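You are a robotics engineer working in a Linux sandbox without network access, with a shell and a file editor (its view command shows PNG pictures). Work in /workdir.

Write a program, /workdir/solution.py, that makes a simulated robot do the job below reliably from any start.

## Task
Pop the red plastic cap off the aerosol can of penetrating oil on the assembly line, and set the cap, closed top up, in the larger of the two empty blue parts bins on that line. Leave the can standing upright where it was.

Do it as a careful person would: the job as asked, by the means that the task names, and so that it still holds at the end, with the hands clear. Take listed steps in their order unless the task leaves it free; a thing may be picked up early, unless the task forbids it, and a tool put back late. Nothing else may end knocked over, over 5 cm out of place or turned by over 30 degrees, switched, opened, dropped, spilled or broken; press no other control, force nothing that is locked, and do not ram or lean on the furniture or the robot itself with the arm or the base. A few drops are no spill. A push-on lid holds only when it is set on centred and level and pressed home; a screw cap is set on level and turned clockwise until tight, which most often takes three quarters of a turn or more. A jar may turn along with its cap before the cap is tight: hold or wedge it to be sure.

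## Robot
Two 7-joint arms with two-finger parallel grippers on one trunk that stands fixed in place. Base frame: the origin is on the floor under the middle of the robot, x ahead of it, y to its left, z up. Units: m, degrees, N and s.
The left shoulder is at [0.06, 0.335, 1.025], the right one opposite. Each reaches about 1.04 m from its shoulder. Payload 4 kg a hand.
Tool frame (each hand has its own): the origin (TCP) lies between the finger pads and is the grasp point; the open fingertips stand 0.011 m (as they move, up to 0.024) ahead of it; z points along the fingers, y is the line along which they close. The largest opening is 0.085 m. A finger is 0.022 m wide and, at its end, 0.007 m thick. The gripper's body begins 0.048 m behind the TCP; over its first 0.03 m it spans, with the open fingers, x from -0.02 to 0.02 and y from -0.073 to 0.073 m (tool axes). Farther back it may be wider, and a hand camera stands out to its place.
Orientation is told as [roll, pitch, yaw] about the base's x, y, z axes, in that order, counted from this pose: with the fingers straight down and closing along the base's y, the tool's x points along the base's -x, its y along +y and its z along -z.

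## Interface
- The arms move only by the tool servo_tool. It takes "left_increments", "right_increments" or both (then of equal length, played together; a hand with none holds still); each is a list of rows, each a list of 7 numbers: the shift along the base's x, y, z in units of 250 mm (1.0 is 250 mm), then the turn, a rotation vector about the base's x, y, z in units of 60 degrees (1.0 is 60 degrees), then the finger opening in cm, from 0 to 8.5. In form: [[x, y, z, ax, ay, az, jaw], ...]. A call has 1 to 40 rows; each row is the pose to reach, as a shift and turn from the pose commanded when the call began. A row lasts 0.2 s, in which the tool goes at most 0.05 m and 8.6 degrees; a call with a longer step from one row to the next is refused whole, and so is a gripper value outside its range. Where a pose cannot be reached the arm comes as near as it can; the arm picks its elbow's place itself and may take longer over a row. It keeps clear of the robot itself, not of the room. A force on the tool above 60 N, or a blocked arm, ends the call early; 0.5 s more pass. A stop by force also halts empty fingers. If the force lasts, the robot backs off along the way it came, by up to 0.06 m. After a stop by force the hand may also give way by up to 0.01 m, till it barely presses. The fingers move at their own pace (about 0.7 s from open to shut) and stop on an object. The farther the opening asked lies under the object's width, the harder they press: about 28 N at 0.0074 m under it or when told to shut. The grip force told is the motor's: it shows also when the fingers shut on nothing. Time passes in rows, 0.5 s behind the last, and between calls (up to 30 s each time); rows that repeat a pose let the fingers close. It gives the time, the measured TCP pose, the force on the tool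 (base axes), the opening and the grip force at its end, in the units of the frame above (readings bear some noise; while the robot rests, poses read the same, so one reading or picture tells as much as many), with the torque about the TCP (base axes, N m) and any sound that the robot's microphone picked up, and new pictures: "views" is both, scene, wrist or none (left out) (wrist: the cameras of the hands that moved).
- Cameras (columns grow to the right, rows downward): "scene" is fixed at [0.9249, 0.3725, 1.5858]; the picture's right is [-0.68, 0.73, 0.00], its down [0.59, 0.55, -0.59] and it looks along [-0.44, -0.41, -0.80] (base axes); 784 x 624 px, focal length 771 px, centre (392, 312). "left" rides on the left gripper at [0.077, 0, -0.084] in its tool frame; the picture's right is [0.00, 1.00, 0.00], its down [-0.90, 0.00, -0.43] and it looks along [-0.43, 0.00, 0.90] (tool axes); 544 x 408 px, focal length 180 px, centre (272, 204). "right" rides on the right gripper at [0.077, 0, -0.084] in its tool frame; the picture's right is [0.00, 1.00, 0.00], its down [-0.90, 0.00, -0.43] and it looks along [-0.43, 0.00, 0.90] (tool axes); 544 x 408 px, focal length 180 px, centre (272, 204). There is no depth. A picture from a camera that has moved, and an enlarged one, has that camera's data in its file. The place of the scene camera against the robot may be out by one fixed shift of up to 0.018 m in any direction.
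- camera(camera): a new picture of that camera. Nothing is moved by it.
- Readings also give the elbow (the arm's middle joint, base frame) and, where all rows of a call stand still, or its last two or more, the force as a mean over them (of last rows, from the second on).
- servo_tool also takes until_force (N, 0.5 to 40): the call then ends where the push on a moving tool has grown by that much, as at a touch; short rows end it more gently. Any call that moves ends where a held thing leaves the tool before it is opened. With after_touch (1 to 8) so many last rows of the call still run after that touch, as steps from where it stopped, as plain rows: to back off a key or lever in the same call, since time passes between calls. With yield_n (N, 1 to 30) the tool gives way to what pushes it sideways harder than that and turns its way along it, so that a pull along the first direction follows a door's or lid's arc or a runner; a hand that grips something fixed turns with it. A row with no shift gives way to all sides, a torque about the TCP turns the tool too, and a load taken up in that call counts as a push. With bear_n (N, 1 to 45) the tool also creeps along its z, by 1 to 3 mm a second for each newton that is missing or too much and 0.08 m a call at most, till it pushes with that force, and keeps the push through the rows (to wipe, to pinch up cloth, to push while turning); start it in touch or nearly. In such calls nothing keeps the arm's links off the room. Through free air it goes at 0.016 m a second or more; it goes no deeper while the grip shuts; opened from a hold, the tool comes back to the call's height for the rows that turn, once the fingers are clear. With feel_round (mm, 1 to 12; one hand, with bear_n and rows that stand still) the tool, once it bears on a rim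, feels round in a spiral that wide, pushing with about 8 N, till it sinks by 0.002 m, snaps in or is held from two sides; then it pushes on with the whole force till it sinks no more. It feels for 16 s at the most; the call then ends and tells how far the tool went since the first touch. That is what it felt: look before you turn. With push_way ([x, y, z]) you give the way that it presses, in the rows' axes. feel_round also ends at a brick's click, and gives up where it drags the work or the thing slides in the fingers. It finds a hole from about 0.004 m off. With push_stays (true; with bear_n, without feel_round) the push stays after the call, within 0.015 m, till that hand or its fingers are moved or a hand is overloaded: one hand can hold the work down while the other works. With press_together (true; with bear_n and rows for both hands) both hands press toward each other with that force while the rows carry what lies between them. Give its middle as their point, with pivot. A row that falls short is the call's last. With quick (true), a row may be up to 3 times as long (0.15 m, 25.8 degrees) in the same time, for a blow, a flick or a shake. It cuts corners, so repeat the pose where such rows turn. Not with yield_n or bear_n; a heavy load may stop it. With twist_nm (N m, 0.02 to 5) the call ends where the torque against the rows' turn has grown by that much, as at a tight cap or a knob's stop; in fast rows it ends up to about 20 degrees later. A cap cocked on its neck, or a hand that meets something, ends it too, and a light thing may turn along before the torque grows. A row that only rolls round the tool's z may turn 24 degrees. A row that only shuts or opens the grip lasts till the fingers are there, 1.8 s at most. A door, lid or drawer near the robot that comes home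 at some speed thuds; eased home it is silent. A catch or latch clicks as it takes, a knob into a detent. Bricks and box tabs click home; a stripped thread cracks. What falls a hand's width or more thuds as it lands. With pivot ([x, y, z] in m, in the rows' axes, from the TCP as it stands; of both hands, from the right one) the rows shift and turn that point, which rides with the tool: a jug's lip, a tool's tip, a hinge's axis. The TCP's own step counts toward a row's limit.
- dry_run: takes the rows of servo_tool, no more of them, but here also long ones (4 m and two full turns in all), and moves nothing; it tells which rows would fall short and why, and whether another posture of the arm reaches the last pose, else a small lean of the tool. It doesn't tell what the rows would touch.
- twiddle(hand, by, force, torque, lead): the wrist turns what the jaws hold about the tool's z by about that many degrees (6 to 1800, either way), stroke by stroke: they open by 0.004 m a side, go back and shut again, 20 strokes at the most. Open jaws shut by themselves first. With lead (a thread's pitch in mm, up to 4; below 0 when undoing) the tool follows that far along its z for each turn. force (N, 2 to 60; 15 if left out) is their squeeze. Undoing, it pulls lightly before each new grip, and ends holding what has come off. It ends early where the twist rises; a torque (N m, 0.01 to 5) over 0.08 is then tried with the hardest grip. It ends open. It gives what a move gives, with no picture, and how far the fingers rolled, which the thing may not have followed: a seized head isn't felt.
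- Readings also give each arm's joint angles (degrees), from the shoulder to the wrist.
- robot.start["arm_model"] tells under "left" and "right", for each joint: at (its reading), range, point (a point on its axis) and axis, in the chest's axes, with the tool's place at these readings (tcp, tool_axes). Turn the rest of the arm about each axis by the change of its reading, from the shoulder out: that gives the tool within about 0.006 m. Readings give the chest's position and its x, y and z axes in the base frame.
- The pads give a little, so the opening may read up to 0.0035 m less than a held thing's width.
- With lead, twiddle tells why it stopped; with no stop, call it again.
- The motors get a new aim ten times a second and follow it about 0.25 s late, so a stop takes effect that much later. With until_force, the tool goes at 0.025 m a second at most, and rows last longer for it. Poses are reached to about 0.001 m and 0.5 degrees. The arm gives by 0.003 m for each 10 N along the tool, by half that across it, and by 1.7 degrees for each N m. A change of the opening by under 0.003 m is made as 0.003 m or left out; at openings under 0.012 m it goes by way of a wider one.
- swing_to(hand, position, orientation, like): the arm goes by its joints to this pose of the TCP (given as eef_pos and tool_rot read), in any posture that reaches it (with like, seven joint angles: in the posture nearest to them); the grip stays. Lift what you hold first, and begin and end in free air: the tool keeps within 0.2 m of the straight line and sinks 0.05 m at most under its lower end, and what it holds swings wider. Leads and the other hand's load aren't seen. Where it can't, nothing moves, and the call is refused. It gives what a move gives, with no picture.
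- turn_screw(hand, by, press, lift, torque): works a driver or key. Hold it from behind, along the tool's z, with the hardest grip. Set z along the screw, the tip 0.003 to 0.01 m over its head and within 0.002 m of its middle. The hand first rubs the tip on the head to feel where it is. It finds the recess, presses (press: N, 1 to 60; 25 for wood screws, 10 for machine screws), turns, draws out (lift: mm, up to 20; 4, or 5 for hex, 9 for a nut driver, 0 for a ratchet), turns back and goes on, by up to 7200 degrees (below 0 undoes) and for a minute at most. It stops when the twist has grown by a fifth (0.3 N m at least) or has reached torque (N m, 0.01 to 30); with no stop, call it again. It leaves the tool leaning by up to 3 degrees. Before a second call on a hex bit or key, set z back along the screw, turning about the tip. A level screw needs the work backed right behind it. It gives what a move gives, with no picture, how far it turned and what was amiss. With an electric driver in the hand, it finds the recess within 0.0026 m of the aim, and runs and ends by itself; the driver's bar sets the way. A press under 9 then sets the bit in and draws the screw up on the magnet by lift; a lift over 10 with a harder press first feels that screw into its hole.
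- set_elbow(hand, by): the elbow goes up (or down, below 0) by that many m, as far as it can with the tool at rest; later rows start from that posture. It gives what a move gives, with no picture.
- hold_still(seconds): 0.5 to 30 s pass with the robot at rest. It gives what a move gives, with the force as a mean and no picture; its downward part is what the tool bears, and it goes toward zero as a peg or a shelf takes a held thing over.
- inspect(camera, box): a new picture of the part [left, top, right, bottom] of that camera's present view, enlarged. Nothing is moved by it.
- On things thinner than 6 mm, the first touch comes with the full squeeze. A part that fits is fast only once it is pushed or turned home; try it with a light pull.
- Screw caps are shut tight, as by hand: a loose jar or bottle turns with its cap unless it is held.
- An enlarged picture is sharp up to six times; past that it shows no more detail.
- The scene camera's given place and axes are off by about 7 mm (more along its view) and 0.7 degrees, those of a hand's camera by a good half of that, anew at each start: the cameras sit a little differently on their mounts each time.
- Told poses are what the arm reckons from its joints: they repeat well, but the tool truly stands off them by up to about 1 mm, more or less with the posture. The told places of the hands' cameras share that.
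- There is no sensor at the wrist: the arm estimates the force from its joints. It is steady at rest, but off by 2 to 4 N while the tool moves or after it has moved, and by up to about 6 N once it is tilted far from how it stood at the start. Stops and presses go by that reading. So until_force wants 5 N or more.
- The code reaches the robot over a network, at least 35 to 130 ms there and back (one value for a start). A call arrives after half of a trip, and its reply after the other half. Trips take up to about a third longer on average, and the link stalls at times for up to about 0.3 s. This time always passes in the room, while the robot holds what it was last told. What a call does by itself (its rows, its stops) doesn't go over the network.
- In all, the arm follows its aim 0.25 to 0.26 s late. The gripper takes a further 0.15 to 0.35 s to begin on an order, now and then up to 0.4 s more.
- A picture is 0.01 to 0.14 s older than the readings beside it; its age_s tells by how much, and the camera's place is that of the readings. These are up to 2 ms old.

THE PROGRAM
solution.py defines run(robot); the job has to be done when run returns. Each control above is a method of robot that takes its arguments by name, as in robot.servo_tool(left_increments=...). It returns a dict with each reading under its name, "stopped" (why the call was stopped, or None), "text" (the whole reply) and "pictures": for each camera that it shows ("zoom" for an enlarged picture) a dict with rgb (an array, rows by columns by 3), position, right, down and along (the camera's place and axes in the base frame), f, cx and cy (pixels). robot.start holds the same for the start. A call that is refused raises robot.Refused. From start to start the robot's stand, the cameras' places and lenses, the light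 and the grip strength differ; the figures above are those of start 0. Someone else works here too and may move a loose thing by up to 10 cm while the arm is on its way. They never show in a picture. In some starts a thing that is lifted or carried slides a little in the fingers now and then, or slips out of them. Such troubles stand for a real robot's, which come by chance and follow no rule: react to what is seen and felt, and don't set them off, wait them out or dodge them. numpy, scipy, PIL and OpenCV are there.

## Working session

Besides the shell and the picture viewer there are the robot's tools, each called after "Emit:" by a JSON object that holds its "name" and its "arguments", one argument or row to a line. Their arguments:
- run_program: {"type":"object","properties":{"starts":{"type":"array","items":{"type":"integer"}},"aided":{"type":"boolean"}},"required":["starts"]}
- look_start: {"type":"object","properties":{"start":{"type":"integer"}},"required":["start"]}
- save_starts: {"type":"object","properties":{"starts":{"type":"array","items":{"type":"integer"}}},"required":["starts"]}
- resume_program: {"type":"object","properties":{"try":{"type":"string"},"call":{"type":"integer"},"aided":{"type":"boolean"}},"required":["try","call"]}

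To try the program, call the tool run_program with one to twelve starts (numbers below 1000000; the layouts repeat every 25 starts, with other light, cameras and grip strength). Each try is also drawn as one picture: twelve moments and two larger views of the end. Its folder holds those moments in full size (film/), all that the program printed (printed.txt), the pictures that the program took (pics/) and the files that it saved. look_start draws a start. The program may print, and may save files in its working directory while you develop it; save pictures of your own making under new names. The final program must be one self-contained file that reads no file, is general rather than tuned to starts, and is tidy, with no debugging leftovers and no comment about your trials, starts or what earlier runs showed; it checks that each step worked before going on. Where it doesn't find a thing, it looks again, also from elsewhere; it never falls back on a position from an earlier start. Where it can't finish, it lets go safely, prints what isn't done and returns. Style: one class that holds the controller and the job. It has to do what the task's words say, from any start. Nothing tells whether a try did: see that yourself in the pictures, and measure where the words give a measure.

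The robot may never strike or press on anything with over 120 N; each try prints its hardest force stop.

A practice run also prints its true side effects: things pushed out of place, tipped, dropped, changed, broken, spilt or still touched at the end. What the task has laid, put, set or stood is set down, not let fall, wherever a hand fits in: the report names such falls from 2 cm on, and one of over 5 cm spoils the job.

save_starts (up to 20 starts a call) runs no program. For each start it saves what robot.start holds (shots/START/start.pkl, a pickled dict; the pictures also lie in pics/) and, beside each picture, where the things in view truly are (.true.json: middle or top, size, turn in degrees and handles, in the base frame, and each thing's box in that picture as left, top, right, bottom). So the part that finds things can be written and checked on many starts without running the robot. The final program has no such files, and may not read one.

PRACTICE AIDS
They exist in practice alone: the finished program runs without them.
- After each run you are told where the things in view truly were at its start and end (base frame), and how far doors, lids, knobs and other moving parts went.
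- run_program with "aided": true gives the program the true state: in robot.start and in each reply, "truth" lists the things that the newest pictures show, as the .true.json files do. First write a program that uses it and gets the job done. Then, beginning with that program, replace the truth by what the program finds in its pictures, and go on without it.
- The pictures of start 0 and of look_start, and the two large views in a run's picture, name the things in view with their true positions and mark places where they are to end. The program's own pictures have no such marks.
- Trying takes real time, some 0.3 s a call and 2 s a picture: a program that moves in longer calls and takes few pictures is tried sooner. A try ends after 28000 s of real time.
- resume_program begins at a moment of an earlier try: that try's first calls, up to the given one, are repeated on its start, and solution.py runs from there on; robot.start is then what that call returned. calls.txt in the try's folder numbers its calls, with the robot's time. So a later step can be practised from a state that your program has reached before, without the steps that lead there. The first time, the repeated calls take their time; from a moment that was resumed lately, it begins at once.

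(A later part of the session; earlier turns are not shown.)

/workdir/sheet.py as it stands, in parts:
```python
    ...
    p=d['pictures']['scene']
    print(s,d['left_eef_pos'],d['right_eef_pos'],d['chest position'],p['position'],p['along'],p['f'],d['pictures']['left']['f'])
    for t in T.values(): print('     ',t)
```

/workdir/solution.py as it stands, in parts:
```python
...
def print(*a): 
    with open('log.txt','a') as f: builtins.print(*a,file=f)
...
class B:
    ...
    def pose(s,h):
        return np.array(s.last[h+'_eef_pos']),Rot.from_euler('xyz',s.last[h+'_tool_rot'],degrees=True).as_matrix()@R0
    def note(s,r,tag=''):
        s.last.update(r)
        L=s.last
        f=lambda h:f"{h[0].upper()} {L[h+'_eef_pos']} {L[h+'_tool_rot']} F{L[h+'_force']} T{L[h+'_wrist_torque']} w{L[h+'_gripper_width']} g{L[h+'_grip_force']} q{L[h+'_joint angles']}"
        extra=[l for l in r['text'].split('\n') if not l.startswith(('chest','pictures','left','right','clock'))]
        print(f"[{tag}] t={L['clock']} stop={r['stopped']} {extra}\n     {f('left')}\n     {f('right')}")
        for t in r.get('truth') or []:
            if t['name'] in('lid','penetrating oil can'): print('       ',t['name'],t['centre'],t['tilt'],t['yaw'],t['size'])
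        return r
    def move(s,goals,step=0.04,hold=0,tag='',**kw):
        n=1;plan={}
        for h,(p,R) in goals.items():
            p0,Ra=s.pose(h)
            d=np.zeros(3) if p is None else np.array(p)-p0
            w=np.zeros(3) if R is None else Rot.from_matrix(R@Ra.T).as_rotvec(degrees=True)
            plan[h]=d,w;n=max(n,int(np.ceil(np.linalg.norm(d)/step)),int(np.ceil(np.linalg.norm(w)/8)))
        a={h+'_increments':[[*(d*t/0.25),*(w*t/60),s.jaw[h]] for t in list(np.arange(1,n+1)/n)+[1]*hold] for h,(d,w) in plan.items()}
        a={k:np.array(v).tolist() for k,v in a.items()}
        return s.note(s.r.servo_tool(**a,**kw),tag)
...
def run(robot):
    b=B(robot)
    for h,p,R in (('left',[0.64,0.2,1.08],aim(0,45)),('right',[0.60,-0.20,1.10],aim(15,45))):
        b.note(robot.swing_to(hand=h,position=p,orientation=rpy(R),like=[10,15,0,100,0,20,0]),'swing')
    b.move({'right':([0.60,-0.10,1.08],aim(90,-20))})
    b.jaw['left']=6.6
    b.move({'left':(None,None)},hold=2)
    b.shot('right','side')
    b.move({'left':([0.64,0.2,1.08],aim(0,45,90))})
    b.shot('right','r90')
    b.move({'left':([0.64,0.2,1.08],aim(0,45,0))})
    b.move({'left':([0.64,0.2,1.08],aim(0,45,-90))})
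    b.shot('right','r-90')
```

View /workdir/dev/m.png

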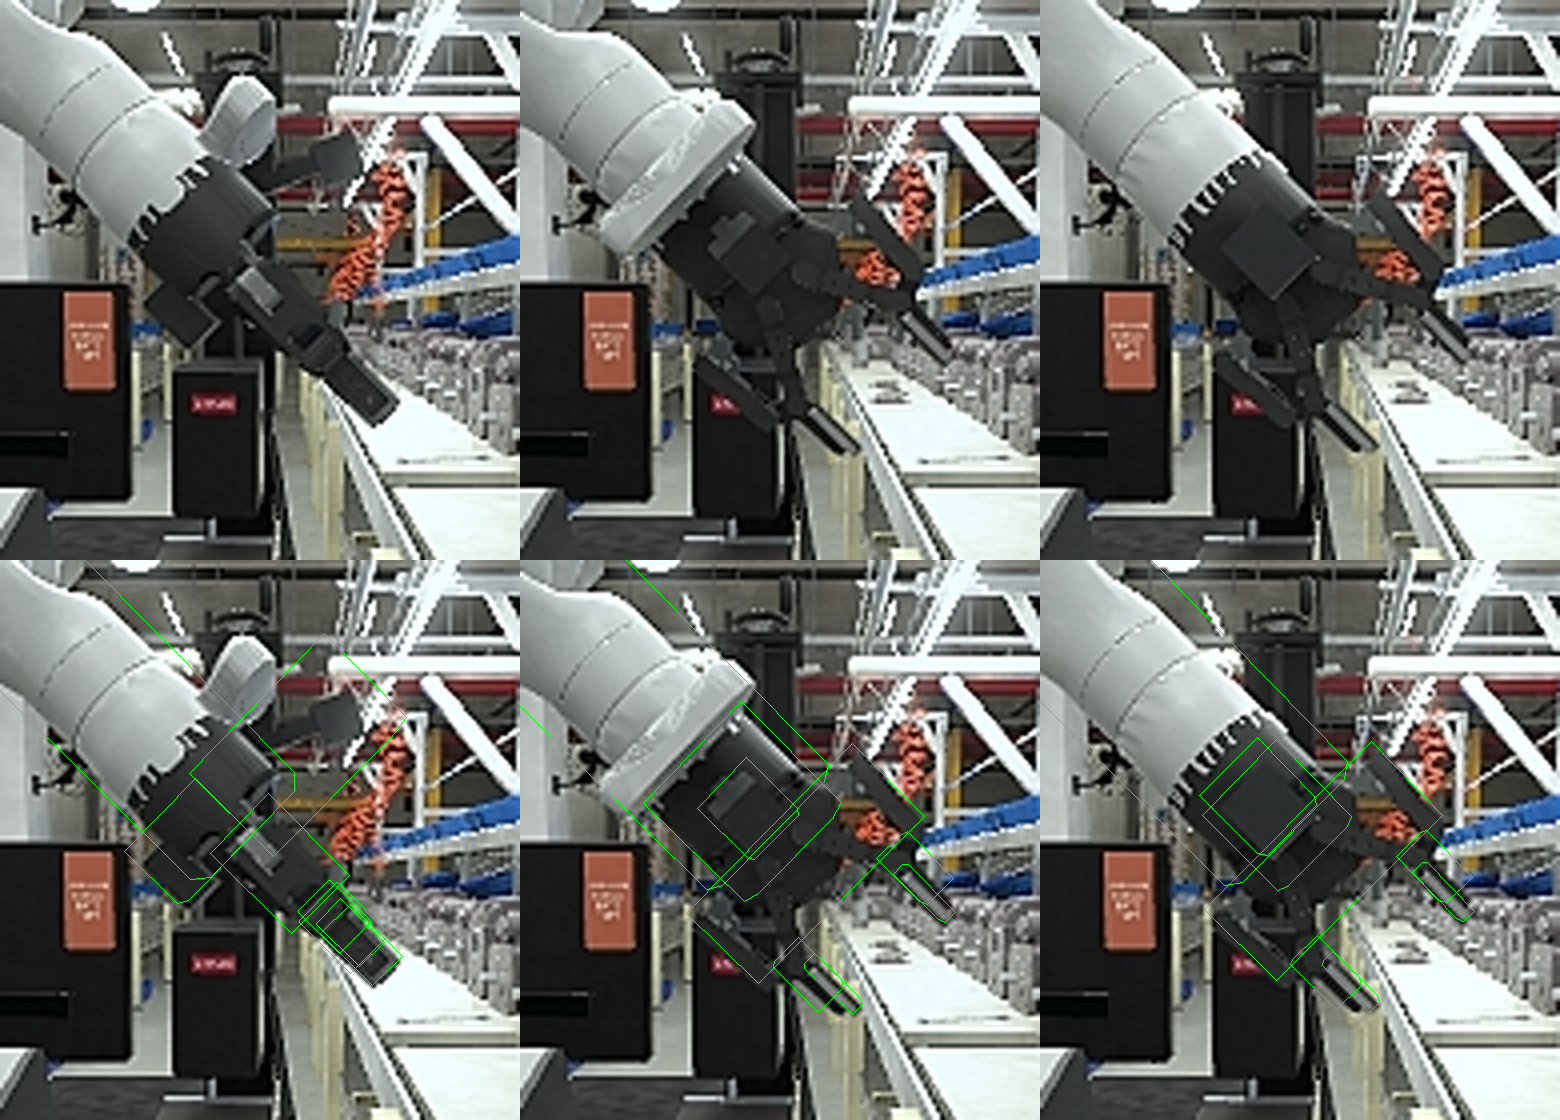

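```bash
cd /workdir; cat > dev/main.py <<'E'
"""Pop the red cap off the oil can and set it, closed top up, in the larger empty blue bin.

The right hand holds the can down on the line.  The left hand pulls and rocks the cap off and
sets it in the bin.  The cap is then looked at, and picked up again if it is not as it should be.

Lengths are in metres and angles in degrees.  A hand's pose is (tcp, axes), with the tool's
x, y and z as the columns of axes.  A cap's pose is (centre, top), where top points from its open
end to its closed one.  A bin is [x, y, yaw, length, width, height].
"""
import itertools

import cv2
import numpy as np
from scipy.ndimage import map_coordinates
from scipy.optimize import least_squares
from scipy.spatial.transform import Rotation

HANDS = ('left', 'right')
UP = np.array([0.0, 0.0, 1.0])
TOOL_DOWN = np.diag([-1.0, 1.0, -1.0])
OPEN = 0.085
ELBOW_UP = [10, 15, 0, 100, 0, 20, 0]

RADIUS = 0.033          # of the can and of its cap
CAP_HEIGHT = 0.046
CAP_PROFILE = ((0.0322, -0.023), (0.0323, 0.0173), (0.0302, 0.023))     # radius, height
CAP_SEAT = 0.153        # from the can's foot to the middle of the seated cap
CAN_HEIGHT = 0.162      # to the top of the nozzle
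CAP_GRIP = 0.015        # the TCP's height over the middle of a standing cap
BIN_LIP = 0.01
BIN_TAPER = 0.021       # how far a bin's foot lies inside its rim
BIN_FLOOR = 0.003

# Places in front of the robot to look from: TCP and heading of each hand.
LOOKOUTS = (
    {'left': ((0.64, 0.28, 1.08), 0), 'right': ((0.64, -0.20, 1.08), 15)},
    {'left': ((0.68, 0.14, 1.18), -20), 'right': ((0.64, -0.26, 1.18), -15)},
    {'left': ((0.68, 0.36, 1.18), 20), 'right': ((0.66, -0.08, 1.18), 25)},
)


# ---------------------------------------------------------------- shapes

def unit(vector):
    return vector / np.linalg.norm(vector)


def level(heading):
    return np.array([np.cos(np.radians(heading)), np.sin(np.radians(heading)), 0.0])


def aim(heading, pitch, roll=0.0):
    """Tool axes for fingers that point to a heading and dip by pitch; camera on top at roll 0."""
    turn = Rotation.from_euler('ZYZ', [heading, pitch - 90, 180 - roll], degrees=True)
    return turn.as_matrix() @ TOOL_DOWN


def way_out(axes):
    """The direction, back and upward, in which open fingers leave what stands between them."""
    return unit(axes[2, 0] * axes[:, 0] - axes[:, 2])


def round_body(centre, axis, profile):
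    """Points on the circles (radius, height) of a body of revolution."""
    across = unit(np.cross(axis, [0.3, 0.5, 0.81]))
    angle = np.linspace(0, 2 * np.pi, 40, endpoint=False)[:, None]
    ring = np.cos(angle) * across + np.sin(angle) * np.cross(axis, across)
    return np.vstack([centre + radius * ring + height * axis for radius, height in profile])


def cap_depth(top):
    """How far the lowest point of the cap lies under its centre."""
    return RADIUS * np.hypot(top[0], top[1]) + CAP_HEIGHT / 2 * abs(top[2])


def bin_body(box, table, per_side=2):
    """Points on the rim and the walls of a bin."""
    x, y, yaw, length, width, height = box
    run, side = np.linspace(-1, 1, per_side), np.ones(per_side)
    rings = [(0, height), (0, height - BIN_LIP)]
    rings += zip(np.linspace(BIN_LIP, BIN_TAPER, 4), np.linspace(height, 0, 4))
    points = []
    for inset, z in rings:
        a, b = length / 2 - inset, width / 2 - inset
        u = np.r_[run * (a - 0.005), run * (a - 0.005), side * a, -side * a]
        v = np.r_[side * b, -side * b, run * (b - 0.005), run * (b - 0.005)]
        points.append([x, y, table + z] + np.outer(u, level(yaw)) + np.outer(v, level(yaw + 90)))
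    return np.vstack(points)


def hand_boxes(opening):
    """Lower and upper corners of boxes that cover the hand, in the tool frame."""
    half, tip = opening / 2, 0.024 - 0.013 * (opening / OPEN) ** 2
    boxes = [((-0.020, -half - 0.031, -0.092), (0.020, half + 0.031, -0.037)),      # knuckles
             ((-0.038, -0.042, -0.130), (0.038, 0.042, -0.092)),                    # body
             ((-0.047, -0.047, -0.340), (0.047, 0.047, -0.130)),                    # wrist
             ((-0.054, -0.021, -0.122), (0.000, 0.021, -0.082)),                    # box under it
             ((0.000, -0.018, -0.115), (0.094, 0.018, -0.076)),                     # camera
             ((0.000, -0.048, -0.170), (0.082, 0.048, -0.130))]                     # module on top
    for x, thick, back, front in ((0.011, 0.008, tip - 0.038, tip), (0.014, 0.02, -0.037, tip - 0.02)):
        boxes += [((-x, half, back), (x, half + thick, front)),
                  ((-x, -half - thick, back), (x, -half, front))]
    return np.array(boxes).transpose(1, 0, 2)


# ---------------------------------------------------------------- pictures

def project(picture, points):
    offset = points - picture['position']
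    scale = picture['f'] / np.maximum(offset @ picture['along'], 0.01)
    return np.stack([picture['cx'] + scale * (offset @ picture['right']),
                     picture['cy'] + scale * (offset @ picture['down'])], -1)


def sight(picture, pixel):
    """The line of sight through a pixel, scaled to a depth of one."""
    return picture['along'] + (picture['right'] * (pixel[0] - picture['cx'])
                               + picture['down'] * (pixel[1] - picture['cy'])) / picture['f']


def at_height(picture, pixel, z):
    line = sight(picture, pixel)
    return picture['position'] + line * (z - picture['position'][2]) / min(line[2], -1e-3)


def sample(image, pixels):
    return map_coordinates(image, [pixels[..., 1] - 0.5, pixels[..., 0] - 0.5], order=1, mode='nearest')


def convex(pixels):
    return pixels[cv2.convexHull(pixels.astype(np.float32), returnPoints=False).ravel()]


def outside(hull, pixels):
    """How far each pixel lies outside a convex polygon (negative: inside)."""
    sides = np.roll(hull, -1, 0) - hull
    normals = sides[:, ::-1] * [1, -1] / np.maximum(np.linalg.norm(sides, axis=1), 1e-9)[:, None]
    return (pixels @ normals.T - (hull * normals).sum(1)).max(1)


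def patches(picture, colour, ignore=None):
    """The red or blue patches of a picture, each with the part of its outline that is its own.

    Outline that borders on the dark gripper, on the picture's edge or on the body whose points
    are given as ignore is left out, since the thing may go on behind these.
    """
    rgb = cv2.resize(cv2.GaussianBlur(picture['rgb'].astype(np.float32), (0, 0), 0.6), None, fx=2, fy=2)
    r, g, b = rgb.transpose(2, 0, 1)
    red = (r - np.maximum(g, b) > 0.22 * r + 8) & (g - b < 0.25 * (r - g) + 6)
    hidden = (rgb.max(2) < 100) & (np.ptp(rgb, axis=2) < 22) & ~red
    if colour == 'red':
        strength, mask = r - (g + b) / 2, red
    else:
        strength = b - r
        mask = (strength > 0.2 * b + 10) & (g > r + 0.2 * strength) & (b > g)
        hidden |= red
    mask = (mask & (strength > 0.45 * cv2.dilate(strength, np.ones((7, 7))))).astype(np.uint8)
    hidden = hidden.astype(np.uint8)
    hidden[:2] = hidden[-2:] = hidden[:, :2] = hidden[:, -2:] = 1
    if ignore is not None:
        cover = (2 * convex(project(picture, ignore))).astype(np.int32)
        cv2.fillConvexPoly(mask, cover, 0)
        cv2.fillConvexPoly(hidden, cover, 1)
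    hidden = cv2.dilate(hidden, np.ones((9, 9)))
    mask = cv2.morphologyEx(mask, cv2.MORPH_OPEN, np.ones((3, 3)))
    found = []
    for contour in cv2.findContours(mask, cv2.RETR_EXTERNAL, cv2.CHAIN_APPROX_NONE)[0]:
        area, contour = cv2.contourArea(contour) / 4, contour[:, 0]
        if area < 100:
            continue
        pixels = (contour + 0.5) / 2
        own = (outside(convex(pixels), pixels) > -1.2) & (hidden[contour[:, 1], contour[:, 0]] == 0)
        if own.sum() >= 30:
            inside = cv2.fillPoly(np.zeros_like(mask), [contour], 1)
            found.append({'picture': picture, 'area': area, 'middle': pixels.mean(0), 'whole': own.mean(),
                          'filled': mask[inside > 0].mean(), 'outline': pixels[own][::max(1, own.sum() // 80)]})
    return sorted(found, key=lambda patch: -patch['area'])


def fit(views, shape, guess, spread):
    """The parameters with which shape's outline best matches the patches, and the misfit left.

    The misfit is the mean distance between the outlines as a share of the patch's size.
    """
    guess, spread = np.array(guess, float), np.array(spread, float)

    def gaps(parameters):
        points = shape(parameters)
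        return [outside(convex(project(view['picture'], points)), view['outline']) + 0.2 for view in views]

    best = guess
    for tolerance in (5.0, 0.7):
        best = least_squares(lambda p: np.concatenate(gaps(p) + [(p - guess) / spread]), best,
                             x_scale=spread, loss='soft_l1', f_scale=tolerance, max_nfev=25).x
    return best, max(np.abs(gap).mean() / np.sqrt(view['area']) for gap, view in zip(gaps(best), views))


def locate_cap(patch, top=UP):
    """The centre of a cap with a known axis that would make this patch, and the misfit."""
    picture = patch['picture']
    line = sight(picture, patch['middle'])
    depth = picture['f'] * np.sqrt(3.4 * RADIUS ** 2 * np.linalg.norm(line) / patch['area'])
    return fit([patch], lambda centre: round_body(centre, top, CAP_PROFILE),
               picture['position'] + depth * line, [0.1] * 3)


def mount_error(pictures, tcp, axes):
    """How far a hand camera sits from its told place (tool frame), from the edges of the open pads."""
    brightness = np.mean([np.log(picture['rgb'].mean(2) + 20) for picture in pictures], 0)
    brightness = cv2.GaussianBlur(brightness, (0, 0), 0.6)
    # Edges of one pad in mm: from, to, and a step to the brighter side.
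    edges = np.array([[(-10, 42.5, -20), (-10, 42.5, 7.6), (0, -0.8, 0)],
                      [(-8, 42.5, 9.6), (9, 42.5, 9.6), (0, -0.8, 0)],
                      [(12, 43.5, -26), (12, 43.5, 5.6), (0, 0.7, 0)],
                      [(12, 44.5, -28), (12, 48.5, -28), (0, 0, 0.6)]]) / 1000
    edges = np.vstack([edges, edges * [1, -1, 1]])
    along = np.linspace(edges[:, 0], edges[:, 1], 6)
    probes = tcp + np.array([along + edges[:, 2], along - edges[:, 2]]).reshape(2, -1, 3) @ axes.T
    best = np.zeros(3)
    for span, count in ((0.02, 33), (0.004, 17), (0.0006, 7)):
        shifts = best + list(itertools.product(np.linspace(-span, span, count), repeat=3))
        seen = sample(brightness, project(pictures[-1], probes - (shifts @ axes.T)[:, None, None]))
        contrast = np.tanh((seen[:, 0] - seen[:, 1]) / 0.5).mean(1)
        best = shifts[contrast.argmax()]
    return best if contrast.max() > 0.4 else np.zeros(3)


def hollowness(picture, centre, end):
    return 0.0


class CapJob:
    """The controller of both arms, and the job."""

    def __init__(self, robot):
        self.robot = robot
        self.now = dict(robot.start)
        self.jaw = dict.fromkeys(HANDS, OPEN)
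        self.mount = {hand: np.zeros(3) for hand in HANDS}
        self.pad_pictures = {hand: [] for hand in HANDS}
        self.shoulder = {}
        for hand in HANDS:
            model = robot.start['arm_model'][hand]
            joints = np.array(model['point'])
            self.shoulder[hand] = np.r_[joints[0, :2], joints[1, 2]] + robot.start['chest position']
        self.arm_span = np.linalg.norm(np.diff(joints[1::2], axis=0), axis=1).sum() - 0.005
        self.hand_length = np.linalg.norm(model['tcp'] - joints[5])
        self.can = None         # the middle of the can's foot; its z is the height of the line
        self.bins = []          # the larger one first
        self.held = None        # the cap's pose in the left tool frame, while it is off the can
        self.label = 0.0        # how much of the can's foot looked red before it was gripped
        self.todo = 'the cap is still on the can'

    # ------------------------------------------------------------ moving

    def pose(self, hand):
        turn = Rotation.from_euler('xyz', self.now[hand + '_tool_rot'], degrees=True)
        return np.array(self.now[hand + '_eef_pos']), turn.as_matrix() @ TOOL_DOWN

    def play(self, paths, **options):
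        """Play rows of (shift, rotation vector), counted from the commanded pose."""
        rows = {hand + '_increments': [np.r_[shift / 0.25, turn / 60, self.jaw[hand] * 100].tolist()
                                       for shift, turn in path] for hand, path in paths.items()}
        reply = self.robot.servo_tool(**rows, **options)
        self.now.update(reply)
        return reply

    def move(self, goals, step=0.03, **options):
        """Go straight to the given poses, by at most step a row."""
        ways = {}
        for hand, (tcp, axes) in goals.items():
            tcp_now, axes_now = self.pose(hand)
            ways[hand] = tcp - tcp_now, Rotation.from_matrix(axes @ axes_now.T).as_rotvec(degrees=True)
        count = max(max(np.linalg.norm(shift) / step, np.linalg.norm(turn) / 7) for shift, turn in ways.values())
        shares = np.linspace(0, 1, min(int(count) + 1, 40) + 1)[1:]
        return self.play({hand: [(shift * share, turn * share) for share in shares]
                          for hand, (shift, turn) in ways.items()}, **options)

    def go(self, goals, step=0.03):
        """Move through free air, as near to the given poses as the arms reach."""
        holding = self.grips('left')
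        reply = self.move({hand: (self.pulled_in(hand, *goal), goal[1]) for hand, goal in goals.items()}, step)
        if reply['stopped'] and holding == self.grips('left'):
            raise RuntimeError('a move was stopped: ' + reply['stopped'])

    def shift(self, hand, by, rows=3):
        return self.play({hand: [(by * (row + 1) / rows, np.zeros(3)) for row in range(rows)]})

    def swing(self, hand, tcp, axes):
        orientation = Rotation.from_matrix(axes @ TOOL_DOWN).as_euler('xyz', degrees=True)
        self.now.update(self.robot.swing_to(hand=hand, position=tcp.tolist(),
                                            orientation=orientation.tolist(), like=ELBOW_UP))

    def set_jaw(self, hand, opening):
        self.jaw[hand] = opening
        self.play({hand: [(np.zeros(3), np.zeros(3))] * 4})

    def grips(self, hand, width=None):
        """Whether the shut fingers hold something (of this width)."""
        opening = self.now[hand + '_gripper_width']
        return self.jaw[hand] == 0 and opening > 0.03 and (width is None or abs(opening - width) < 0.006)

    def lower(self, hand, tcp, axes):
        """Go down to tcp, and a little past it, until something bears; returns the height left."""
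        for _ in range(3):
            before = self.pose(hand)[0][2]
            if before > tcp[2] + 0.02:
                self.move({hand: (tcp + 0.012 * UP, axes)}, 0.005, until_force=6)
            if self.pose(hand)[0][2] <= tcp[2] + 0.02:
                self.move({hand: (tcp - 0.012 * UP, axes)}, 0.003, until_force=5)
            height = self.pose(hand)[0][2]
            if height < tcp[2] + 0.003 or height > before - 0.0015 or not self.grips(hand):
                break
        return height - tcp[2]

    def to_lookout(self, lookout, hands=HANDS):
        self.go({hand: (np.array(lookout[hand][0]), aim(lookout[hand][1], 45)) for hand in hands})

    def cross_to(self, tcp, axes):
        """Take the left hand up, across over the can and the bins, and down to a pose."""
        tcp_now, axes_now = self.pose('left')
        height = self.can[2] + CAN_HEIGHT + 0.08
        if tcp_now[2] < height - 0.02:
            self.go({'left': (np.r_[tcp_now[:2], height], axes_now)})
        above = np.r_[tcp[:2], max(height, tcp[2])]
        if axes_now[2, 0] < 0 or axes[2, 0] < 0:
            # A wrist that is rolled far turns by way of its middle position.
            self.go({'left': ((self.pose('left')[0] + above) / 2, aim(self.heading('left', above), 45))})
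        self.go({'left': (above, axes)})
        if tcp[2] < height:
            self.go({'left': (tcp, axes)}, 0.02)

    # ------------------------------------------------------------ reach and room

    def heading(self, hand, point):
        offset = point - self.shoulder[hand]
        return np.degrees(np.arctan2(offset[1], offset[0]))

    def wrist(self, hand, tcp, axes):
        """The wrist's place, counted from the shoulder."""
        return tcp - self.hand_length * axes[:, 2] - self.shoulder[hand]

    def reaches(self, hand, tcp, axes):
        """Whether the arm gets there, with its wrist clear of the machine at the robot's left."""
        wrist = self.wrist(hand, tcp, axes)
        return np.linalg.norm(wrist) <= self.arm_span and (hand == 'right' or wrist[1] < 0.17)

    def pulled_in(self, hand, tcp, axes):
        """The TCP, drawn level toward the shoulder if it lies out of reach."""
        wrist = self.wrist(hand, tcp, axes)
        excess = np.hypot(*wrist[:2]) - np.sqrt(max(self.arm_span ** 2 - wrist[2] ** 2, 0))
        return tcp - max(excess, 0) * unit(wrist * [1, 1, 0])

    def obstacles(self, with_can=True):
        bodies = [bin_body(box, self.can[2], 30) for box in self.bins]
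        if with_can:
            bodies.append(round_body(self.can, UP, [(RADIUS, z) for z in np.linspace(0.02, CAN_HEIGHT, 9)]))
        return np.vstack(bodies)

    def clearance(self, tcp, axes, opening, obstacles):
        """The least gap between the hand and the line's top or the obstacles (negative: overlap)."""
        low, high = hand_boxes(opening)
        local = ((obstacles - tcp) @ axes)[:, None]
        lowest = tcp[2] + np.minimum(low * axes[2], high * axes[2]).sum(1).min()
        return min(np.maximum(low - local, local - high).max(2).min(), lowest - self.can[2])

    # ------------------------------------------------------------ seeing

    def corrected(self, hand, picture):
        picture = {key: np.asarray(picture[key])
                   for key in ('rgb', 'position', 'right', 'down', 'along', 'f', 'cx', 'cy')}
        picture['position'] = picture['position'] + self.pose(hand)[1] @ self.mount[hand]
        return picture

    def look(self, hand):
        """A picture from a hand camera; the first ones also tell how the camera sits."""
        picture = self.corrected(hand, self.robot.camera(camera=hand)['pictures'][hand])
        if len(self.pad_pictures[hand]) < 3 and self.now[hand + '_gripper_width'] > OPEN - 0.0005:
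            self.pad_pictures[hand].append(picture)
            tcp, axes = self.pose(hand)
            error = mount_error(self.pad_pictures[hand], tcp, axes)
            self.mount[hand] += error
            picture['position'] = picture['position'] + axes @ error
        return picture

    def seated_cap(self, hands):
        """The centre of the cap on the can as these cameras see it, or None."""
        seen = []
        for hand in hands:
            picture = self.look(hand)
            for patch in patches(picture, 'red')[:6]:
                centre, misfit = locate_cap(patch)
                if self.can is None:
                    expected = np.linalg.norm(centre - self.shoulder['left']) < 1.15 and 0.7 < centre[2] < 1.25
                else:
                    offset = centre - self.can - CAP_SEAT * UP
                    expected = np.linalg.norm(offset) < 0.25 and abs(offset[2]) < 0.025
                if expected and misfit < 0.02 and patch['whole'] > 0.4:
                    seen.append((patch['area'] * patch['whole'], centre))
                    break
        if not seen or np.ptp([centre for _, centre in seen], axis=0).max() > 0.03:
            return None
        return np.average([centre for _, centre in seen], 0, [weight for weight, _ in seen])

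    def track_can(self, hands):
        """Update the can's place; returns how far it is from where it was thought, or None."""
        centre = self.seated_cap(hands)
        if centre is None:
            return None
        foot = centre - CAP_SEAT * UP
        moved = 0.0 if self.can is None else np.linalg.norm((foot - self.can)[:2])
        self.can = foot
        return moved

    def find_bins(self, pictures):
        """Measure the empty blue bins that stand on the line near the can."""
        table, found = self.can[2], []
        for picture in pictures:
            for patch in patches(picture, 'blue')[:5]:
                middle = at_height(picture, patch['middle'], table + 0.04)
                if np.linalg.norm(middle - self.can) > 0.8 or patch['filled'] < 0.9 or patch['whole'] < 0.4:
                    continue
                box, misfit = fit([patch], lambda box: bin_body(box, table),
                                  [*middle[:2], 0, 0.15, 0.2, 0.07], [0.1, 0.1, 60, 0.1, 0.1, 0.01])
                if misfit < 0.025 and 0.08 < min(box[3:5]) and max(box[3:5]) < 0.45 and 0.03 < box[5] < 0.14:
                    found.append((patch['area'] * patch['whole'], box))
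        for _, box in sorted(found, key=lambda item: -item[0]):
            if all(np.linalg.norm(box[:2] - known[:2]) > 0.11 for known in self.bins):
                self.bins.append(box)
        self.bins.sort(key=lambda box: -box[3] * box[4])

    def track_bin(self, picture):
        """Update the larger bin's place; returns how far it has moved, or None if it is not seen."""
        box, table = self.bins[0], self.can[2]
        for patch in patches(picture, 'blue')[:3]:
            middle = at_height(picture, patch['middle'], table + 0.04)[:2]
            distances = [np.linalg.norm(middle - known[:2]) for known in self.bins]
            if np.argmin(distances) or distances[0] > 0.25:
                continue
            for guess in (box[:3], np.r_[middle, box[2]]):
                place, misfit = fit([patch], lambda p: bin_body(np.r_[p, box[3:]], table), guess, [0.02, 0.02, 15])
                if misfit < 0.015:
                    self.bins[0] = np.r_[place, box[3:]]
                    return np.linalg.norm(place[:2] - box[:2])
        return None

    def track_held_cap(self, picture):
        """Update where the cap sits in the left fingers, in case it has slid."""
        tcp, axes = self.pose('left')
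        offset, top = self.held
        for patch in patches(picture, 'red')[:1]:
            centre, misfit = locate_cap(patch, axes @ top)
            if misfit < 0.015 and np.linalg.norm(centre - tcp - axes @ offset) < 0.03:
                self.held = (centre - tcp) @ axes, top

    def can_foot(self):
        """The outline of the can's lower part, where its label is red."""
        return round_body(self.can, UP, [(RADIUS + 0.006, -0.004), (RADIUS + 0.006, 0.062)])

    def label_share(self):
        """How much of the place of the can's foot looks red to the right camera."""
        picture = self.look('right')
        foot = convex(project(picture, self.can_foot()))
        red = sum(patch['area'] for patch in patches(picture, 'red') if outside(foot, patch['middle'][None])[0] < 0)
        return red / cv2.contourArea(foot.astype(np.float32))

    def spot_cap(self, picture):
        """The cap's centre and axis, without telling its ends apart, and its patch; or None."""
        fits = []
        for patch in patches(picture, 'red', self.can_foot())[:4]:
            centre, misfit = locate_cap(patch)
            if misfit < 0.05 and np.linalg.norm(centre - self.can - CAP_SEAT * UP) < 0.035:
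                return centre, UP, patch
            middle = at_height(picture, patch['middle'], self.can[2] + 0.03)
            if np.linalg.norm(middle - self.can) > 0.9 or patch['whole'] < 0.3:
                continue
            for lean, heading in ((0, 0), (90, 0), (90, 45), (90, 90), (90, 135)):
                def cap(p):
                    axis = Rotation.from_euler('yz', [lean + p[3], heading + p[4]], degrees=True).apply(UP)
                    return p[:3] + cap_depth(axis) * UP, axis
                p, misfit = fit([patch], lambda p: round_body(*cap(p), CAP_PROFILE),
                                [*middle[:2], self.can[2] + 0.001, 0, 0], [0.1, 0.1, 0.002, 1, 40])
                fits.append((misfit + 0.02 * (1 - patch['whole']), misfit, *cap(p), patch))
        fits = [item for item in fits if item[1] < 0.025]
        return min(fits, key=lambda item: item[0])[2:] if fits else None

    def search_cap(self):
        """Look for the cap from where the left hand is, then from the lookouts."""
        seen = self.spot_cap(self.look('left'))
        for lookout in LOOKOUTS:
            if seen is None:
                self.cross_to(np.array(lookout['left'][0]), aim(lookout['left'][1], 45))
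                self.to_lookout(lookout)
                seen = self.spot_cap(self.look('left')) or self.spot_cap(self.look('right'))
        if seen is None:
            raise RuntimeError('the cap is not to be seen on the line')
        return seen[:2]

    def find_cap(self):
        """The pose of the cap once it lies still, with its closed end told from its open one."""
        centre, axis = self.search_cap()
        for side in (1, -1, 1, -1, 0, 0):
            if self.on_can(centre):
                return centre, UP
            heading = self.heading('left', centre)
            aside = axis * [1, 1, 0] * np.sign(axis @ (self.shoulder['left'] - [0, 0.1, 0] - centre)) * 0.17 * side
            aside -= level(heading) * max(aside @ level(heading), 0)
            tcp = np.r_[(centre + aside - 0.08 * level(heading))[:2], self.can[2] + CAN_HEIGHT + 0.07]
            tcp[1] = min(tcp[1], self.shoulder['left'][1] + 0.15)
            self.cross_to(tcp, aim(self.heading('left', tcp), 45))
            picture = self.look('left')
            self.track_bin(picture)
            seen = self.spot_cap(picture)
            if seen is None:
                centre, axis = self.search_cap()
                continue
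            still = np.linalg.norm(seen[0] - centre) < 0.015
            centre, axis, patch = seen
            toward = unit(picture['position'] - centre)
            end = axis * np.sign(axis @ toward)
            if still and end @ toward > 0.3 and patch['whole'] > 0.5:
                return centre, -end if self.open_end(picture, centre, end) else end
        raise RuntimeError('the cap cannot be seen well enough to pick it up')

    def open_end(self, picture, centre, end):
        """Whether the end of the cap that faces the left camera is the open one."""
        pixels = project(picture, round_body(centre, end, CAP_PROFILE))
        size = np.array(picture['rgb'].shape[1::-1])
        box = np.clip([pixels.min(0) - 12, pixels.max(0) + 12], 0, size).astype(int)
        zoom = self.robot.inspect(camera='left', box=box.ravel().tolist())['pictures']['zoom']
        return hollowness(self.corrected('left', zoom), centre, end) > 0.5

    def on_can(self, centre):
        return centre[2] > self.can[2] + CAP_SEAT - 0.04

    def in_bin(self, centre):
        x, y, yaw, length, width, _ = self.bins[0]
        offset = centre - [x, y, 0]
        return abs(offset @ level(yaw)) < length / 2 and abs(offset @ level(yaw + 90)) < width / 2

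    # ------------------------------------------------------------ planning

    def plan_can_grip(self):
        """A nearly level grip on the can's lower part, from the side away from the left hand."""
        obstacles, options = self.obstacles(with_can=False), []
        for turn, pitch, height in itertools.product((12, 6, 18, 0, 24, -8), (15, 10, 20), (0.05, 0.06, 0.07)):
            tcp, axes = self.can + height * UP, aim(self.heading('right', self.can) + turn, pitch)
            if self.reaches('right', tcp, axes):
                room = min(self.clearance(tcp - back * axes[:, 2], axes, OPEN, obstacles) for back in (0, 0.06, 0.12))
                options.append((min(room, 0.012), tcp, axes))
        if not options or max(option[0] for option in options) < 0.002:
            raise RuntimeError('the right hand cannot get at the can')
        return max(options, key=lambda option: option[0])[1:]

    def plan_cap_grip(self):
        """The steepest grip on the seated cap with which it can be lifted and set in the bin."""
        tcp = self.can + (CAP_SEAT + CAP_GRIP) * UP
        goal = np.r_[self.bins[0][:2], self.can[2] + CAP_HEIGHT / 2 + CAP_GRIP]
        goal -= 0.003 * level(self.heading('left', goal))
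        for pitch in np.arange(56, 14, -0.5):
            axes = aim(self.heading('left', tcp), pitch)
            if self.reaches('left', tcp + 0.055 * UP, axes) and (
                    pitch <= 40 or self.reaches('left', goal, aim(self.heading('left', goal), pitch))):
                return tcp, axes
        raise RuntimeError('the left hand cannot get at the cap')

    def plan_bin_pose(self, offset, top):
        """The hand pose that stands a cap held like this in the bin with most room, or None."""
        x, y, yaw, length, width, _ = self.bins[0]
        middle = np.array([x, y, self.can[2] + BIN_FLOOR])
        heading, obstacles, options = self.heading('left', middle), self.obstacles(), []
        pitch = np.degrees(np.arctan2(-top[2], top[0]))
        for turn, tilt, ahead in itertools.product((0, -10, 10), (0, -3, 3, -6, 6), np.arange(-0.02, 0.021, 0.002)):
            axes, move = aim(heading + turn, pitch + tilt), ahead * level(heading)
            tcp = middle + move + cap_depth(axes @ top) * UP - axes @ offset
            spare = min(length / 2 - abs(move @ level(yaw)), width / 2 - abs(move @ level(yaw + 90)))
            if spare > BIN_TAPER + RADIUS and self.reaches('left', tcp, axes):
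                room = self.clearance(tcp, axes, OPEN, obstacles)
                score = min(room, 0.01) - 0.001 * abs(tilt) - 0.0001 * abs(turn) - 0.1 * abs(ahead)
                if room > -0.004:
                    options.append((score, tcp, axes))
        return max(options, key=lambda option: option[0])[1:] if options else None

    def work_spot(self):
        """The roomiest place on the line between the can and the bins."""
        obstacles = self.obstacles()
        feet = [bin_body(box, self.can[2])[-8:] for box in self.bins]
        spots = np.vstack([np.linspace(self.can, foot[foot[:, 0].argsort()[:2]].mean(0), 40) for foot in feet])
        spots -= [0.025, 0, 0]
        spots = spots[[not self.in_bin(spot) for spot in spots]]
        room = np.linalg.norm(spots[:, None, :2] - obstacles[:, :2], axis=2).min(1)
        return spots[(np.minimum(room, 0.1) - 0.2 * np.linalg.norm(spots - self.shoulder['left'], axis=1)).argmax()]

    def hand_turns(self, point):
        """A spread of left-hand orientations at a point, each with a measure of its awkwardness."""
        heading = self.heading('left', point)
        return [(0.1 * abs(turn) + 0.05 * abs(roll), aim(heading + turn, pitch, roll)) for turn, pitch, roll
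                in itertools.product(range(-48, 49, 8), range(15, 76, 5), range(-160, 161, 10))
                if abs(roll) <= 40 or abs(roll) in (90, 160)]

    def plan_grips(self, centre, top):
        """Ways to grip a loose cap: (cost, tcp, axes, its width, its pose in the tool frame)."""
        obstacles, grips = self.obstacles(), []
        for cost, axes in self.hand_turns(centre):
            local = top @ axes
            if abs(local[1]) < 0.1:             # across the cap's wall
                tcp, width, local = centre + CAP_GRIP * top[2] * top, 2 * RADIUS, unit(local * [1, 0, 1])
            elif abs(local[1]) > 0.985:         # from end to end, at the rim
                tcp, width, local = centre - 0.026 * axes[:, 2], CAP_HEIGHT, np.sign(local) * [0, 1, 0]
                cost += 5
            else:
                continue
            if self.reaches('left', tcp, axes):
                room = min(self.clearance(tcp + back * way_out(axes), axes, min(width + 0.019, OPEN), obstacles)
                           for back in (0, 0.03, 0.07))
                if room > -0.003:
                    cost += 2000 * max(0.008 - room, 0)
                    grips.append((cost, tcp, axes, width, ((centre - tcp) @ axes, local)))
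        return sorted(grips, key=lambda grip: grip[0])

    def plan_regrip(self, grips):
        """The grip, and the pose at the work spot, that leave the cap upright, or else on its side."""
        spot, obstacles = self.work_spot(), self.obstacles()
        turns = [(cost, axes) for cost, axes in self.hand_turns(spot) if self.reaches('left', spot + 0.035 * UP, axes)
                 and self.clearance(spot + 0.05 * UP, axes, CAP_HEIGHT, obstacles) > 0]
        if not grips or not turns:
            return None
        tops = np.array([grip[4][1] for grip in grips])
        tilt = np.degrees(np.arccos(np.clip(tops @ np.array([axes[2] for _, axes in turns]).T, -1, 1)))
        costs = np.where(tilt <= 32, tilt, 60 + 2 * np.abs(tilt - 90))
        costs += np.add.outer([grip[0] for grip in grips], [cost for cost, _ in turns])
        for index in costs.argsort(axis=None)[:4000]:
            grip, axes = grips[index // len(turns)], turns[index % len(turns)][1]
            offset, top = grip[4]
            tcp = spot + cap_depth(axes @ top) * UP - axes @ offset
            if self.reaches('left', tcp, axes) and self.clearance(tcp, axes, grip[3] + 0.012, obstacles) > 0.003:
                return grip, (tcp, axes)
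        return None

    # ------------------------------------------------------------ the job

    def survey(self):
        """Unfold both arms toward the line, and find the can and the two bins."""
        for hand in HANDS:
            tcp, heading = LOOKOUTS[0][hand]
            self.swing(hand, np.array(tcp), aim(heading, 45))
        for lookout in LOOKOUTS:
            if lookout is not LOOKOUTS[0]:
                self.to_lookout(lookout)
            self.track_can(HANDS)
            if self.can is not None:
                self.find_bins([self.look(hand) for hand in HANDS])
            if len(self.bins) >= 2:
                return
        raise RuntimeError('the can was not found' if self.can is None else 'the two empty bins were not found')

    def hold_can(self):
        """Grip the can with the right hand and press it lightly on the line."""
        for attempt in range(6):
            (tcp, axes), (cap_tcp, cap_axes) = self.plan_can_grip(), self.plan_cap_grip()
            grip_height = tcp[2] - self.can[2]
            self.go({'right': (tcp - 0.14 * axes[:, 2], axes), 'left': (cap_tcp - 0.14 * cap_axes[:, 2], cap_axes)})
            moved = self.track_can(HANDS)
            if moved is None:
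                self.to_lookout(LOOKOUTS[attempt % len(LOOKOUTS)])
                self.track_can(HANDS)
            if moved is None or moved > 0.02:
                continue
            self.label = self.label_share()
            for back, watchers in ((0.07, HANDS), (0, ['left'])):
                self.go({'right': (self.can + grip_height * UP - back * axes[:, 2], axes)}, 0.015)
                moved = self.track_can(watchers)
                if moved is None or moved > 0.008:
                    break
            else:
                self.set_jaw('right', 0)
                if self.grips('right', 2 * RADIUS):
                    self.shift('right', -0.008 * UP)
                    return
                self.set_jaw('right', OPEN)
            self.go({'right': (self.pose('right')[0] - 0.1 * axes[:, 2], axes)}, 0.02)
        raise RuntimeError('the can could not be gripped')

    def grip_seated_cap(self):
        """Shut the left fingers on the cap, correcting the aim on the way; returns whether they hold it."""
        for back in (0.06, 0, 0):
            tcp, axes = self.plan_cap_grip()
            if back or np.linalg.norm(tcp - self.pose('left')[0]) > 0.002:
                self.go({'left': (tcp - back * axes[:, 2], axes)}, 0.015)
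                self.track_can(['left'])
        self.set_jaw('left', 0)
        return self.grips('left', 2 * RADIUS)

    def work_cap_loose(self):
        """Pull on the cap and rock it, a little more each time; returns whether it gave."""
        tcp, axes = self.pose('left')
        lever = (CAP_GRIP + CAP_HEIGHT / 2) * UP
        forward = unit(axes[:, 2] * [1, 1, 0])
        reply = self.shift('left', 0.012 * UP, rows=8)
        for angle in (1, -1, 2, -2, 3, -3, 4, -4, 5, -5, None):
            if 'pop' in str(reply.get('heard')) or self.pose('left')[0][2] > tcp[2] + 0.01:
                return True
            if angle is None or reply['stopped']:
                return False
            turns = [-forward * angle * share for share in (0.5, 1, 1, 0.5, 0, 0)]
            reply = self.play({'left': [(Rotation.from_rotvec(turn, degrees=True).apply(lever) - lever, turn)
                                        for turn in turns]})

    def pop_cap(self):
        """Get the cap off the held can and lift it straight up over the nozzle."""
        for _ in range(3):
            gripped = self.grip_seated_cap()
            tcp, axes = self.pose('left')
            if gripped and self.work_cap_loose():
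                self.move({'left': (tcp + 0.055 * UP, axes)}, 0.012)
                if self.pose('left')[0][2] > tcp[2] + 0.04 or not self.grips('left'):
                    self.held = -CAP_GRIP * axes[2], axes[2]
                    self.todo = 'the cap is off the can but not set in the bin'
                    return
            self.move({'left': (tcp, axes)}, 0.004)
            self.set_jaw('left', OPEN)
            self.shift('right', -0.003 * UP)
        raise RuntimeError('the cap did not come off')

    def release_can(self):
        """See that the can stands on the line, let go of it and draw the right hand away."""
        self.shift('right', 0.006 * UP)
        self.set_jaw('right', OPEN)
        tcp, axes = self.pose('right')
        self.go({'right': (tcp - 0.14 * axes[:, 2], axes)}, 0.02)
        standing = self.label_share() >= 0.5 * self.label
        self.to_lookout(LOOKOUTS[0], ['right'])
        if not standing:
            print('Not done: the can does not seem to stand where it was.')

    def release_cap(self, opening=OPEN):
        """Open the left fingers and draw them away from the cap."""
        self.set_jaw('left', opening)
        self.held = None
        tcp, axes = self.pose('left')
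        self.go({'left': (tcp + 0.07 * way_out(axes), axes)}, 0.012)
        self.jaw['left'] = OPEN

    def carry_to_bin(self):
        """Carry the held cap over the bin and set it down; returns whether it was set down."""
        for attempt in range(6):
            if not self.grips('left'):
                break
            picture = self.look('left')
            self.track_held_cap(picture)
            seen = self.track_bin(picture) is not None
            goal = self.plan_bin_pose(*self.held)
            if goal is None:
                break
            (tcp, axes), tcp_now = goal, self.pose('left')[0]
            over_rim = tcp + (self.bins[0][5] + 0.018) * UP
            way = (self.pulled_in('left', over_rim, axes) - tcp_now) * [1, 1, 0]
            if np.linalg.norm(way) > 0.2:
                # Keep the height until the hand is past the can.
                self.go({'left': (tcp_now + way - 0.17 * unit(way), axes)}, 0.025)
            elif np.linalg.norm(way) > 0.012 or not seen:
                self.go({'left': (over_rim + (0 if seen else 0.06) * UP, axes)}, 0.02)
            else:
                self.go({'left': (over_rim - 0.025 * UP, axes)}, 0.015)
                if self.lower('left', tcp, axes) < 0.012 and self.grips('left'):
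                    self.release_cap()
                    return True
                self.go({'left': (over_rim, axes)}, 0.015)
        return False

    def set_aside(self, pose, width):
        """Set the held cap down at the work spot, with the hand in the given pose."""
        tcp, axes = pose
        self.cross_to(tcp + 0.05 * UP, axes)
        if self.grips('left'):
            self.lower('left', tcp, axes)
        self.release_cap(width + 0.012)

    def deliver(self):
        """Put the held cap in the bin or, failing that, on the line; returns whether it is in the bin."""
        if self.carry_to_bin():
            return True
        if self.grips('left'):
            plan = self.plan_regrip([(0, *self.pose('left'), 2 * RADIUS, self.held)])
            if plan is None:
                raise RuntimeError('there is no room to set the cap down')
            self.set_aside(plan[1], 2 * RADIUS)
        self.held = None
        self.set_jaw('left', OPEN)
        return False

    def pick_up(self, grip):
        """Grip a loose cap; returns whether the fingers hold it as planned."""
        _, tcp, axes, width, held = grip
        self.jaw['left'] = min(width + 0.019, OPEN)
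        self.cross_to(tcp + 0.07 * way_out(axes), axes)
        seen = self.spot_cap(self.look('left'))
        error = np.zeros(3) if seen is None else (seen[0] - tcp - axes @ held[0]) * [1, 1, 0]
        if np.linalg.norm(error) < 0.012:
            self.move({'left': (tcp + error, axes)}, 0.005, until_force=8)
            if np.linalg.norm(self.pose('left')[0] - tcp - error) < 0.012:
                self.set_jaw('left', 0)
        if not self.grips('left', width):
            self.release_cap(min(width + 0.019, OPEN))
            return False
        self.held = held
        self.go({'left': (tcp + 0.07 * way_out(axes), axes)}, 0.012)
        return True

    def recover(self, centre, top):
        """Bring a loose cap one step nearer to its place; returns whether it was set in the bin."""
        grips = self.plan_grips(centre, top)
        for grip in [grip for grip in grips if top[2] > 0.9 and grip[2][2, 0] > 0][:12]:
            if self.plan_bin_pose(*grip[4]):
                if not self.pick_up(grip):
                    return False
                tcp, axes = self.pose('left')
                self.go({'left': (np.r_[tcp[:2], self.can[2] + CAN_HEIGHT + 0.06], axes)}, 0.02)
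                return self.deliver()
        plan = self.plan_regrip(grips)
        if plan is None:
            raise RuntimeError('the left hand cannot get at the cap where it lies')
        if self.pick_up(plan[0]):
            self.set_aside(plan[1], plan[0][3])
        return False

    def do_job(self):
        self.survey()
        centre, top, placed = self.can + CAP_SEAT * UP, UP, False
        for _ in range(8):
            if self.on_can(centre):
                self.hold_can()
                self.pop_cap()
                placed = self.deliver()
                self.release_can()
            else:
                placed = self.recover(centre, top)
            centre, top = self.find_cap()
            if placed and top[2] > 0.95 and self.in_bin(centre):
                return
        raise RuntimeError('the cap did not come to stand in the bin')

    def let_go(self):
        """Put down whatever the hands hold and take them clear."""
        if self.grips('left') and self.held is not None:
            tcp, axes = self.pose('left')
            floor = self.can[2] + cap_depth(axes @ self.held[1]) - (axes @ self.held[0])[2]
            self.lower('left', np.r_[tcp[:2], floor], axes)
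        if self.jaw['left'] < OPEN:
            self.release_cap()
        if self.jaw['right'] < OPEN:
            self.release_can()

    def run(self):
        try:
            self.do_job()
            print('Done: the cap stands closed top up in the larger bin.')
        except (RuntimeError, self.robot.Refused) as trouble:
            print(f'Not done: {self.todo}; {trouble}.')
            try:
                self.let_go()
            except (RuntimeError, self.robot.Refused) as further:
                print(f'The hands could not be taken clear: {further}.')


def run(robot):
    CapJob(robot).run()
E
cat > dev/trace.py <<'E'


# ---- development tracing
import builtins, pickle, time
def log(*a):
    with open('log.txt','a') as f: builtins.print(*a,file=f)
def _fmt(x):
    if isinstance(x,dict): return '{..}' if 'rgb' in x or 'picture' in x else {k:_fmt(v) for k,v in x.items()}
    if isinstance(x,np.ndarray): return 'R(p%.0f h%.0f x%.2f y%.2f)'%(np.degrees(np.arcsin(-x[2,2])),np.degrees(np.arctan2(x[1,2],x[0,2])),x[2,0],x[2,1]) if x.shape==(3,3) else x.round(4).tolist() if x.size<8 else 'arr'
    if isinstance(x,(list,tuple)): return [_fmt(v) for v in x] if len(x)<7 else 'list%d'%len(x)
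    if isinstance(x,(float,np.floating)): return round(float(x),4)
    return x
def _truth(job):
    T=getattr(job,'T',{})
    return [(k[:3],T[k]['centre'],T[k]['tilt'],T[k]['yaw']) for k in ('lid','penetrating oil can','parts bin0.24') if k in T]
def _note(job,r):
    job.T=getattr(job,'T',{})
    for t in r.get('truth') or []: job.T[t['name']+str(t['size'][1] if 'bin' in t['name'] else '')]=t
def _wrap(name):
    f=getattr(CapJob,name)
    def g(self,*a,**k):
        t=time.process_time();out=f(self,*a,**k)
        if name=='play':
            _note(self,out);h=list(a[0])[0]
            log('   play t=%.1f'%out['clock'],h,len(a[0][h]),out[h+'_eef_pos'],_fmt(self.pose(h)[1]),'F',out[h+'_force'],'w',out[h+'_gripper_width'],'q7',out[h+'_joint angles'][6],out.get('heard') or '',(out['stopped'] or '')[:70],_truth(self)[:2])
        else: log(name,_fmt(a),'->',_fmt(out),'(%.1fs)'%(time.process_time()-t),*((_fmt(self.can),) if name=='track_can' else (_fmt(self.bins),) if 'bin' in name and 'plan' not in name else (_fmt(self.held),) if 'held' in name else ()))
        return out
    setattr(CapJob,name,g)
for _n in 'play track_can find_bins track_bin track_held_cap label_share spot_cap find_cap open_end plan_can_grip plan_grips plan_regrip plan_bin_pose lower work_cap_loose pick_up recover deliver'.split(): _wrap(_n)
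class Spy:
    def __init__(s,robot): s._r=robot;s.n=0
    def __getattr__(s,k): return getattr(s._r,k)
    def _keep(s,r,cam,tag):
        _note(s.job,r);s.n+=1
        p=r['pictures'][tag]
        pickle.dump(dict(pic=s.job.corrected(cam,p),T=s.job.T,can=s.job.can,bins=s.job.bins,pose=s.job.pose(cam)),open('%03d_%s.pkl'%(s.n,tag),'wb'));log('   pic',s.n,tag)
        return r
    def camera(s,camera): return s._keep(s._r.camera(camera=camera),camera,camera)
    def inspect(s,camera,box): return s._keep(s._r.inspect(camera=camera,box=box),camera,'zoom')
def run(robot):
    spy=Spy(robot);job=spy.job=globals().get('Job',CapJob)(spy);job.run();log('END',_truth(job),_fmt(job.mount))
E
python3 - <<'E'
import sys;sys.path.insert(0,'/workdir/dev')
import main,base,numpy as np
print(abs(main.aim(20,40,30)-base.aim(20,40,30)).max(),abs(main.aim(-20,10,0)-base.aim(-20,10,0)).max())
E
cat dev/main.py dev/trace.py > solution.py
```

```text
2.220446049250313e-16 2.220446049250313e-16
```

Emit:
{"name": "run_program", "arguments": {
  "starts": [7,3,8],
  "aided": true
}}

```text
start 7: the program ran to its end; ended at 77 s after 48 calls; force stops 0; side effects: none; picture: runs/019_start7/film.png
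truly, at the start (base frame, m): penetrating oil can middle [0.94, 0.09, 0.861], turned 0.0 degrees
truly, at the end (base frame, m): penetrating oil can middle [0.94, 0.089, 0.861], turned -1.0 degrees; parts bin middle [1.0, 0.409, 0.817], turned 0.0 degrees; lid middle [1.001, 0.408, 0.806], turned 19.0 degrees; pump body middle [1.218, 0.321, 0.907], turned -93.0 degrees; pump body middle [1.214, 0.571, 0.907], turned -93.0 degrees; assembly line stop button middle [0.665, -0.49, 0.765], slid to 0.0 (shut 0.0, open 0.01)
truly, parts that move: marking machine head slides from -7 (shut) to 22 (open) mm: 0 at the start, 0 to 0 on the way, 0 at the end; assembly line stop button slides from 0 (shut) to 10 (open) mm: 0 at the start, 0 to 0 on the way, 0 at the end
Done: the cap stands closed top up in the larger bin.

start 3: the program ran to its end; ended at 70 s after 46 calls; force stops 0; side effects: none; picture: runs/019_start3/film.png
truly, at the start (base frame, m): penetrating oil can middle [0.84, 0.09, 0.861], turned 0.0 degrees
truly, at the end (base frame, m): penetrating oil can middle [0.841, 0.091, 0.861], turned -2.0 degrees; parts bin middle [0.9, 0.409, 0.817], turned 0.0 degrees; lid middle [0.9, 0.408, 0.806], turned 21.0 degrees; pump body middle [1.118, 0.321, 0.907], turned -93.0 degrees; pump body middle [1.114, 0.571, 0.907], turned -93.0 degrees; parts bin middle [0.965, -0.145, 0.81], turned 0.0 degrees
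truly, parts that move: assembly line stop button slides from 0 (shut) to 10 (open) mm: 0 at the start, 0 to 0 on the way, 0 at the end
Done: the cap stands closed top up in the larger bin.

start 8: the program ran to its end; ended at 82 s after 53 calls; force stops 0; side effects: none; picture: runs/019_start8/film.png
truly, at the start (base frame, m): penetrating oil can middle [0.89, 0.09, 0.861], turned 0.0 degrees
truly, at the end (base frame, m): penetrating oil can middle [0.895, 0.089, 0.861], turned -4.0 degrees; parts bin middle [0.95, 0.409, 0.817], turned 0.0 degrees; lid middle [0.939, 0.407, 0.806], turned 16.0 degrees; pump body middle [1.168, 0.321, 0.907], turned -93.0 degrees; pump body middle [1.164, 0.571, 0.907], turned -93.0 degrees
truly, parts that move: assembly line stop button slides from 0 (shut) to 10 (open) mm: 0 at the start, 0 to 0 on the way, 0 at the end
Done: the cap stands closed top up in the larger bin.
```

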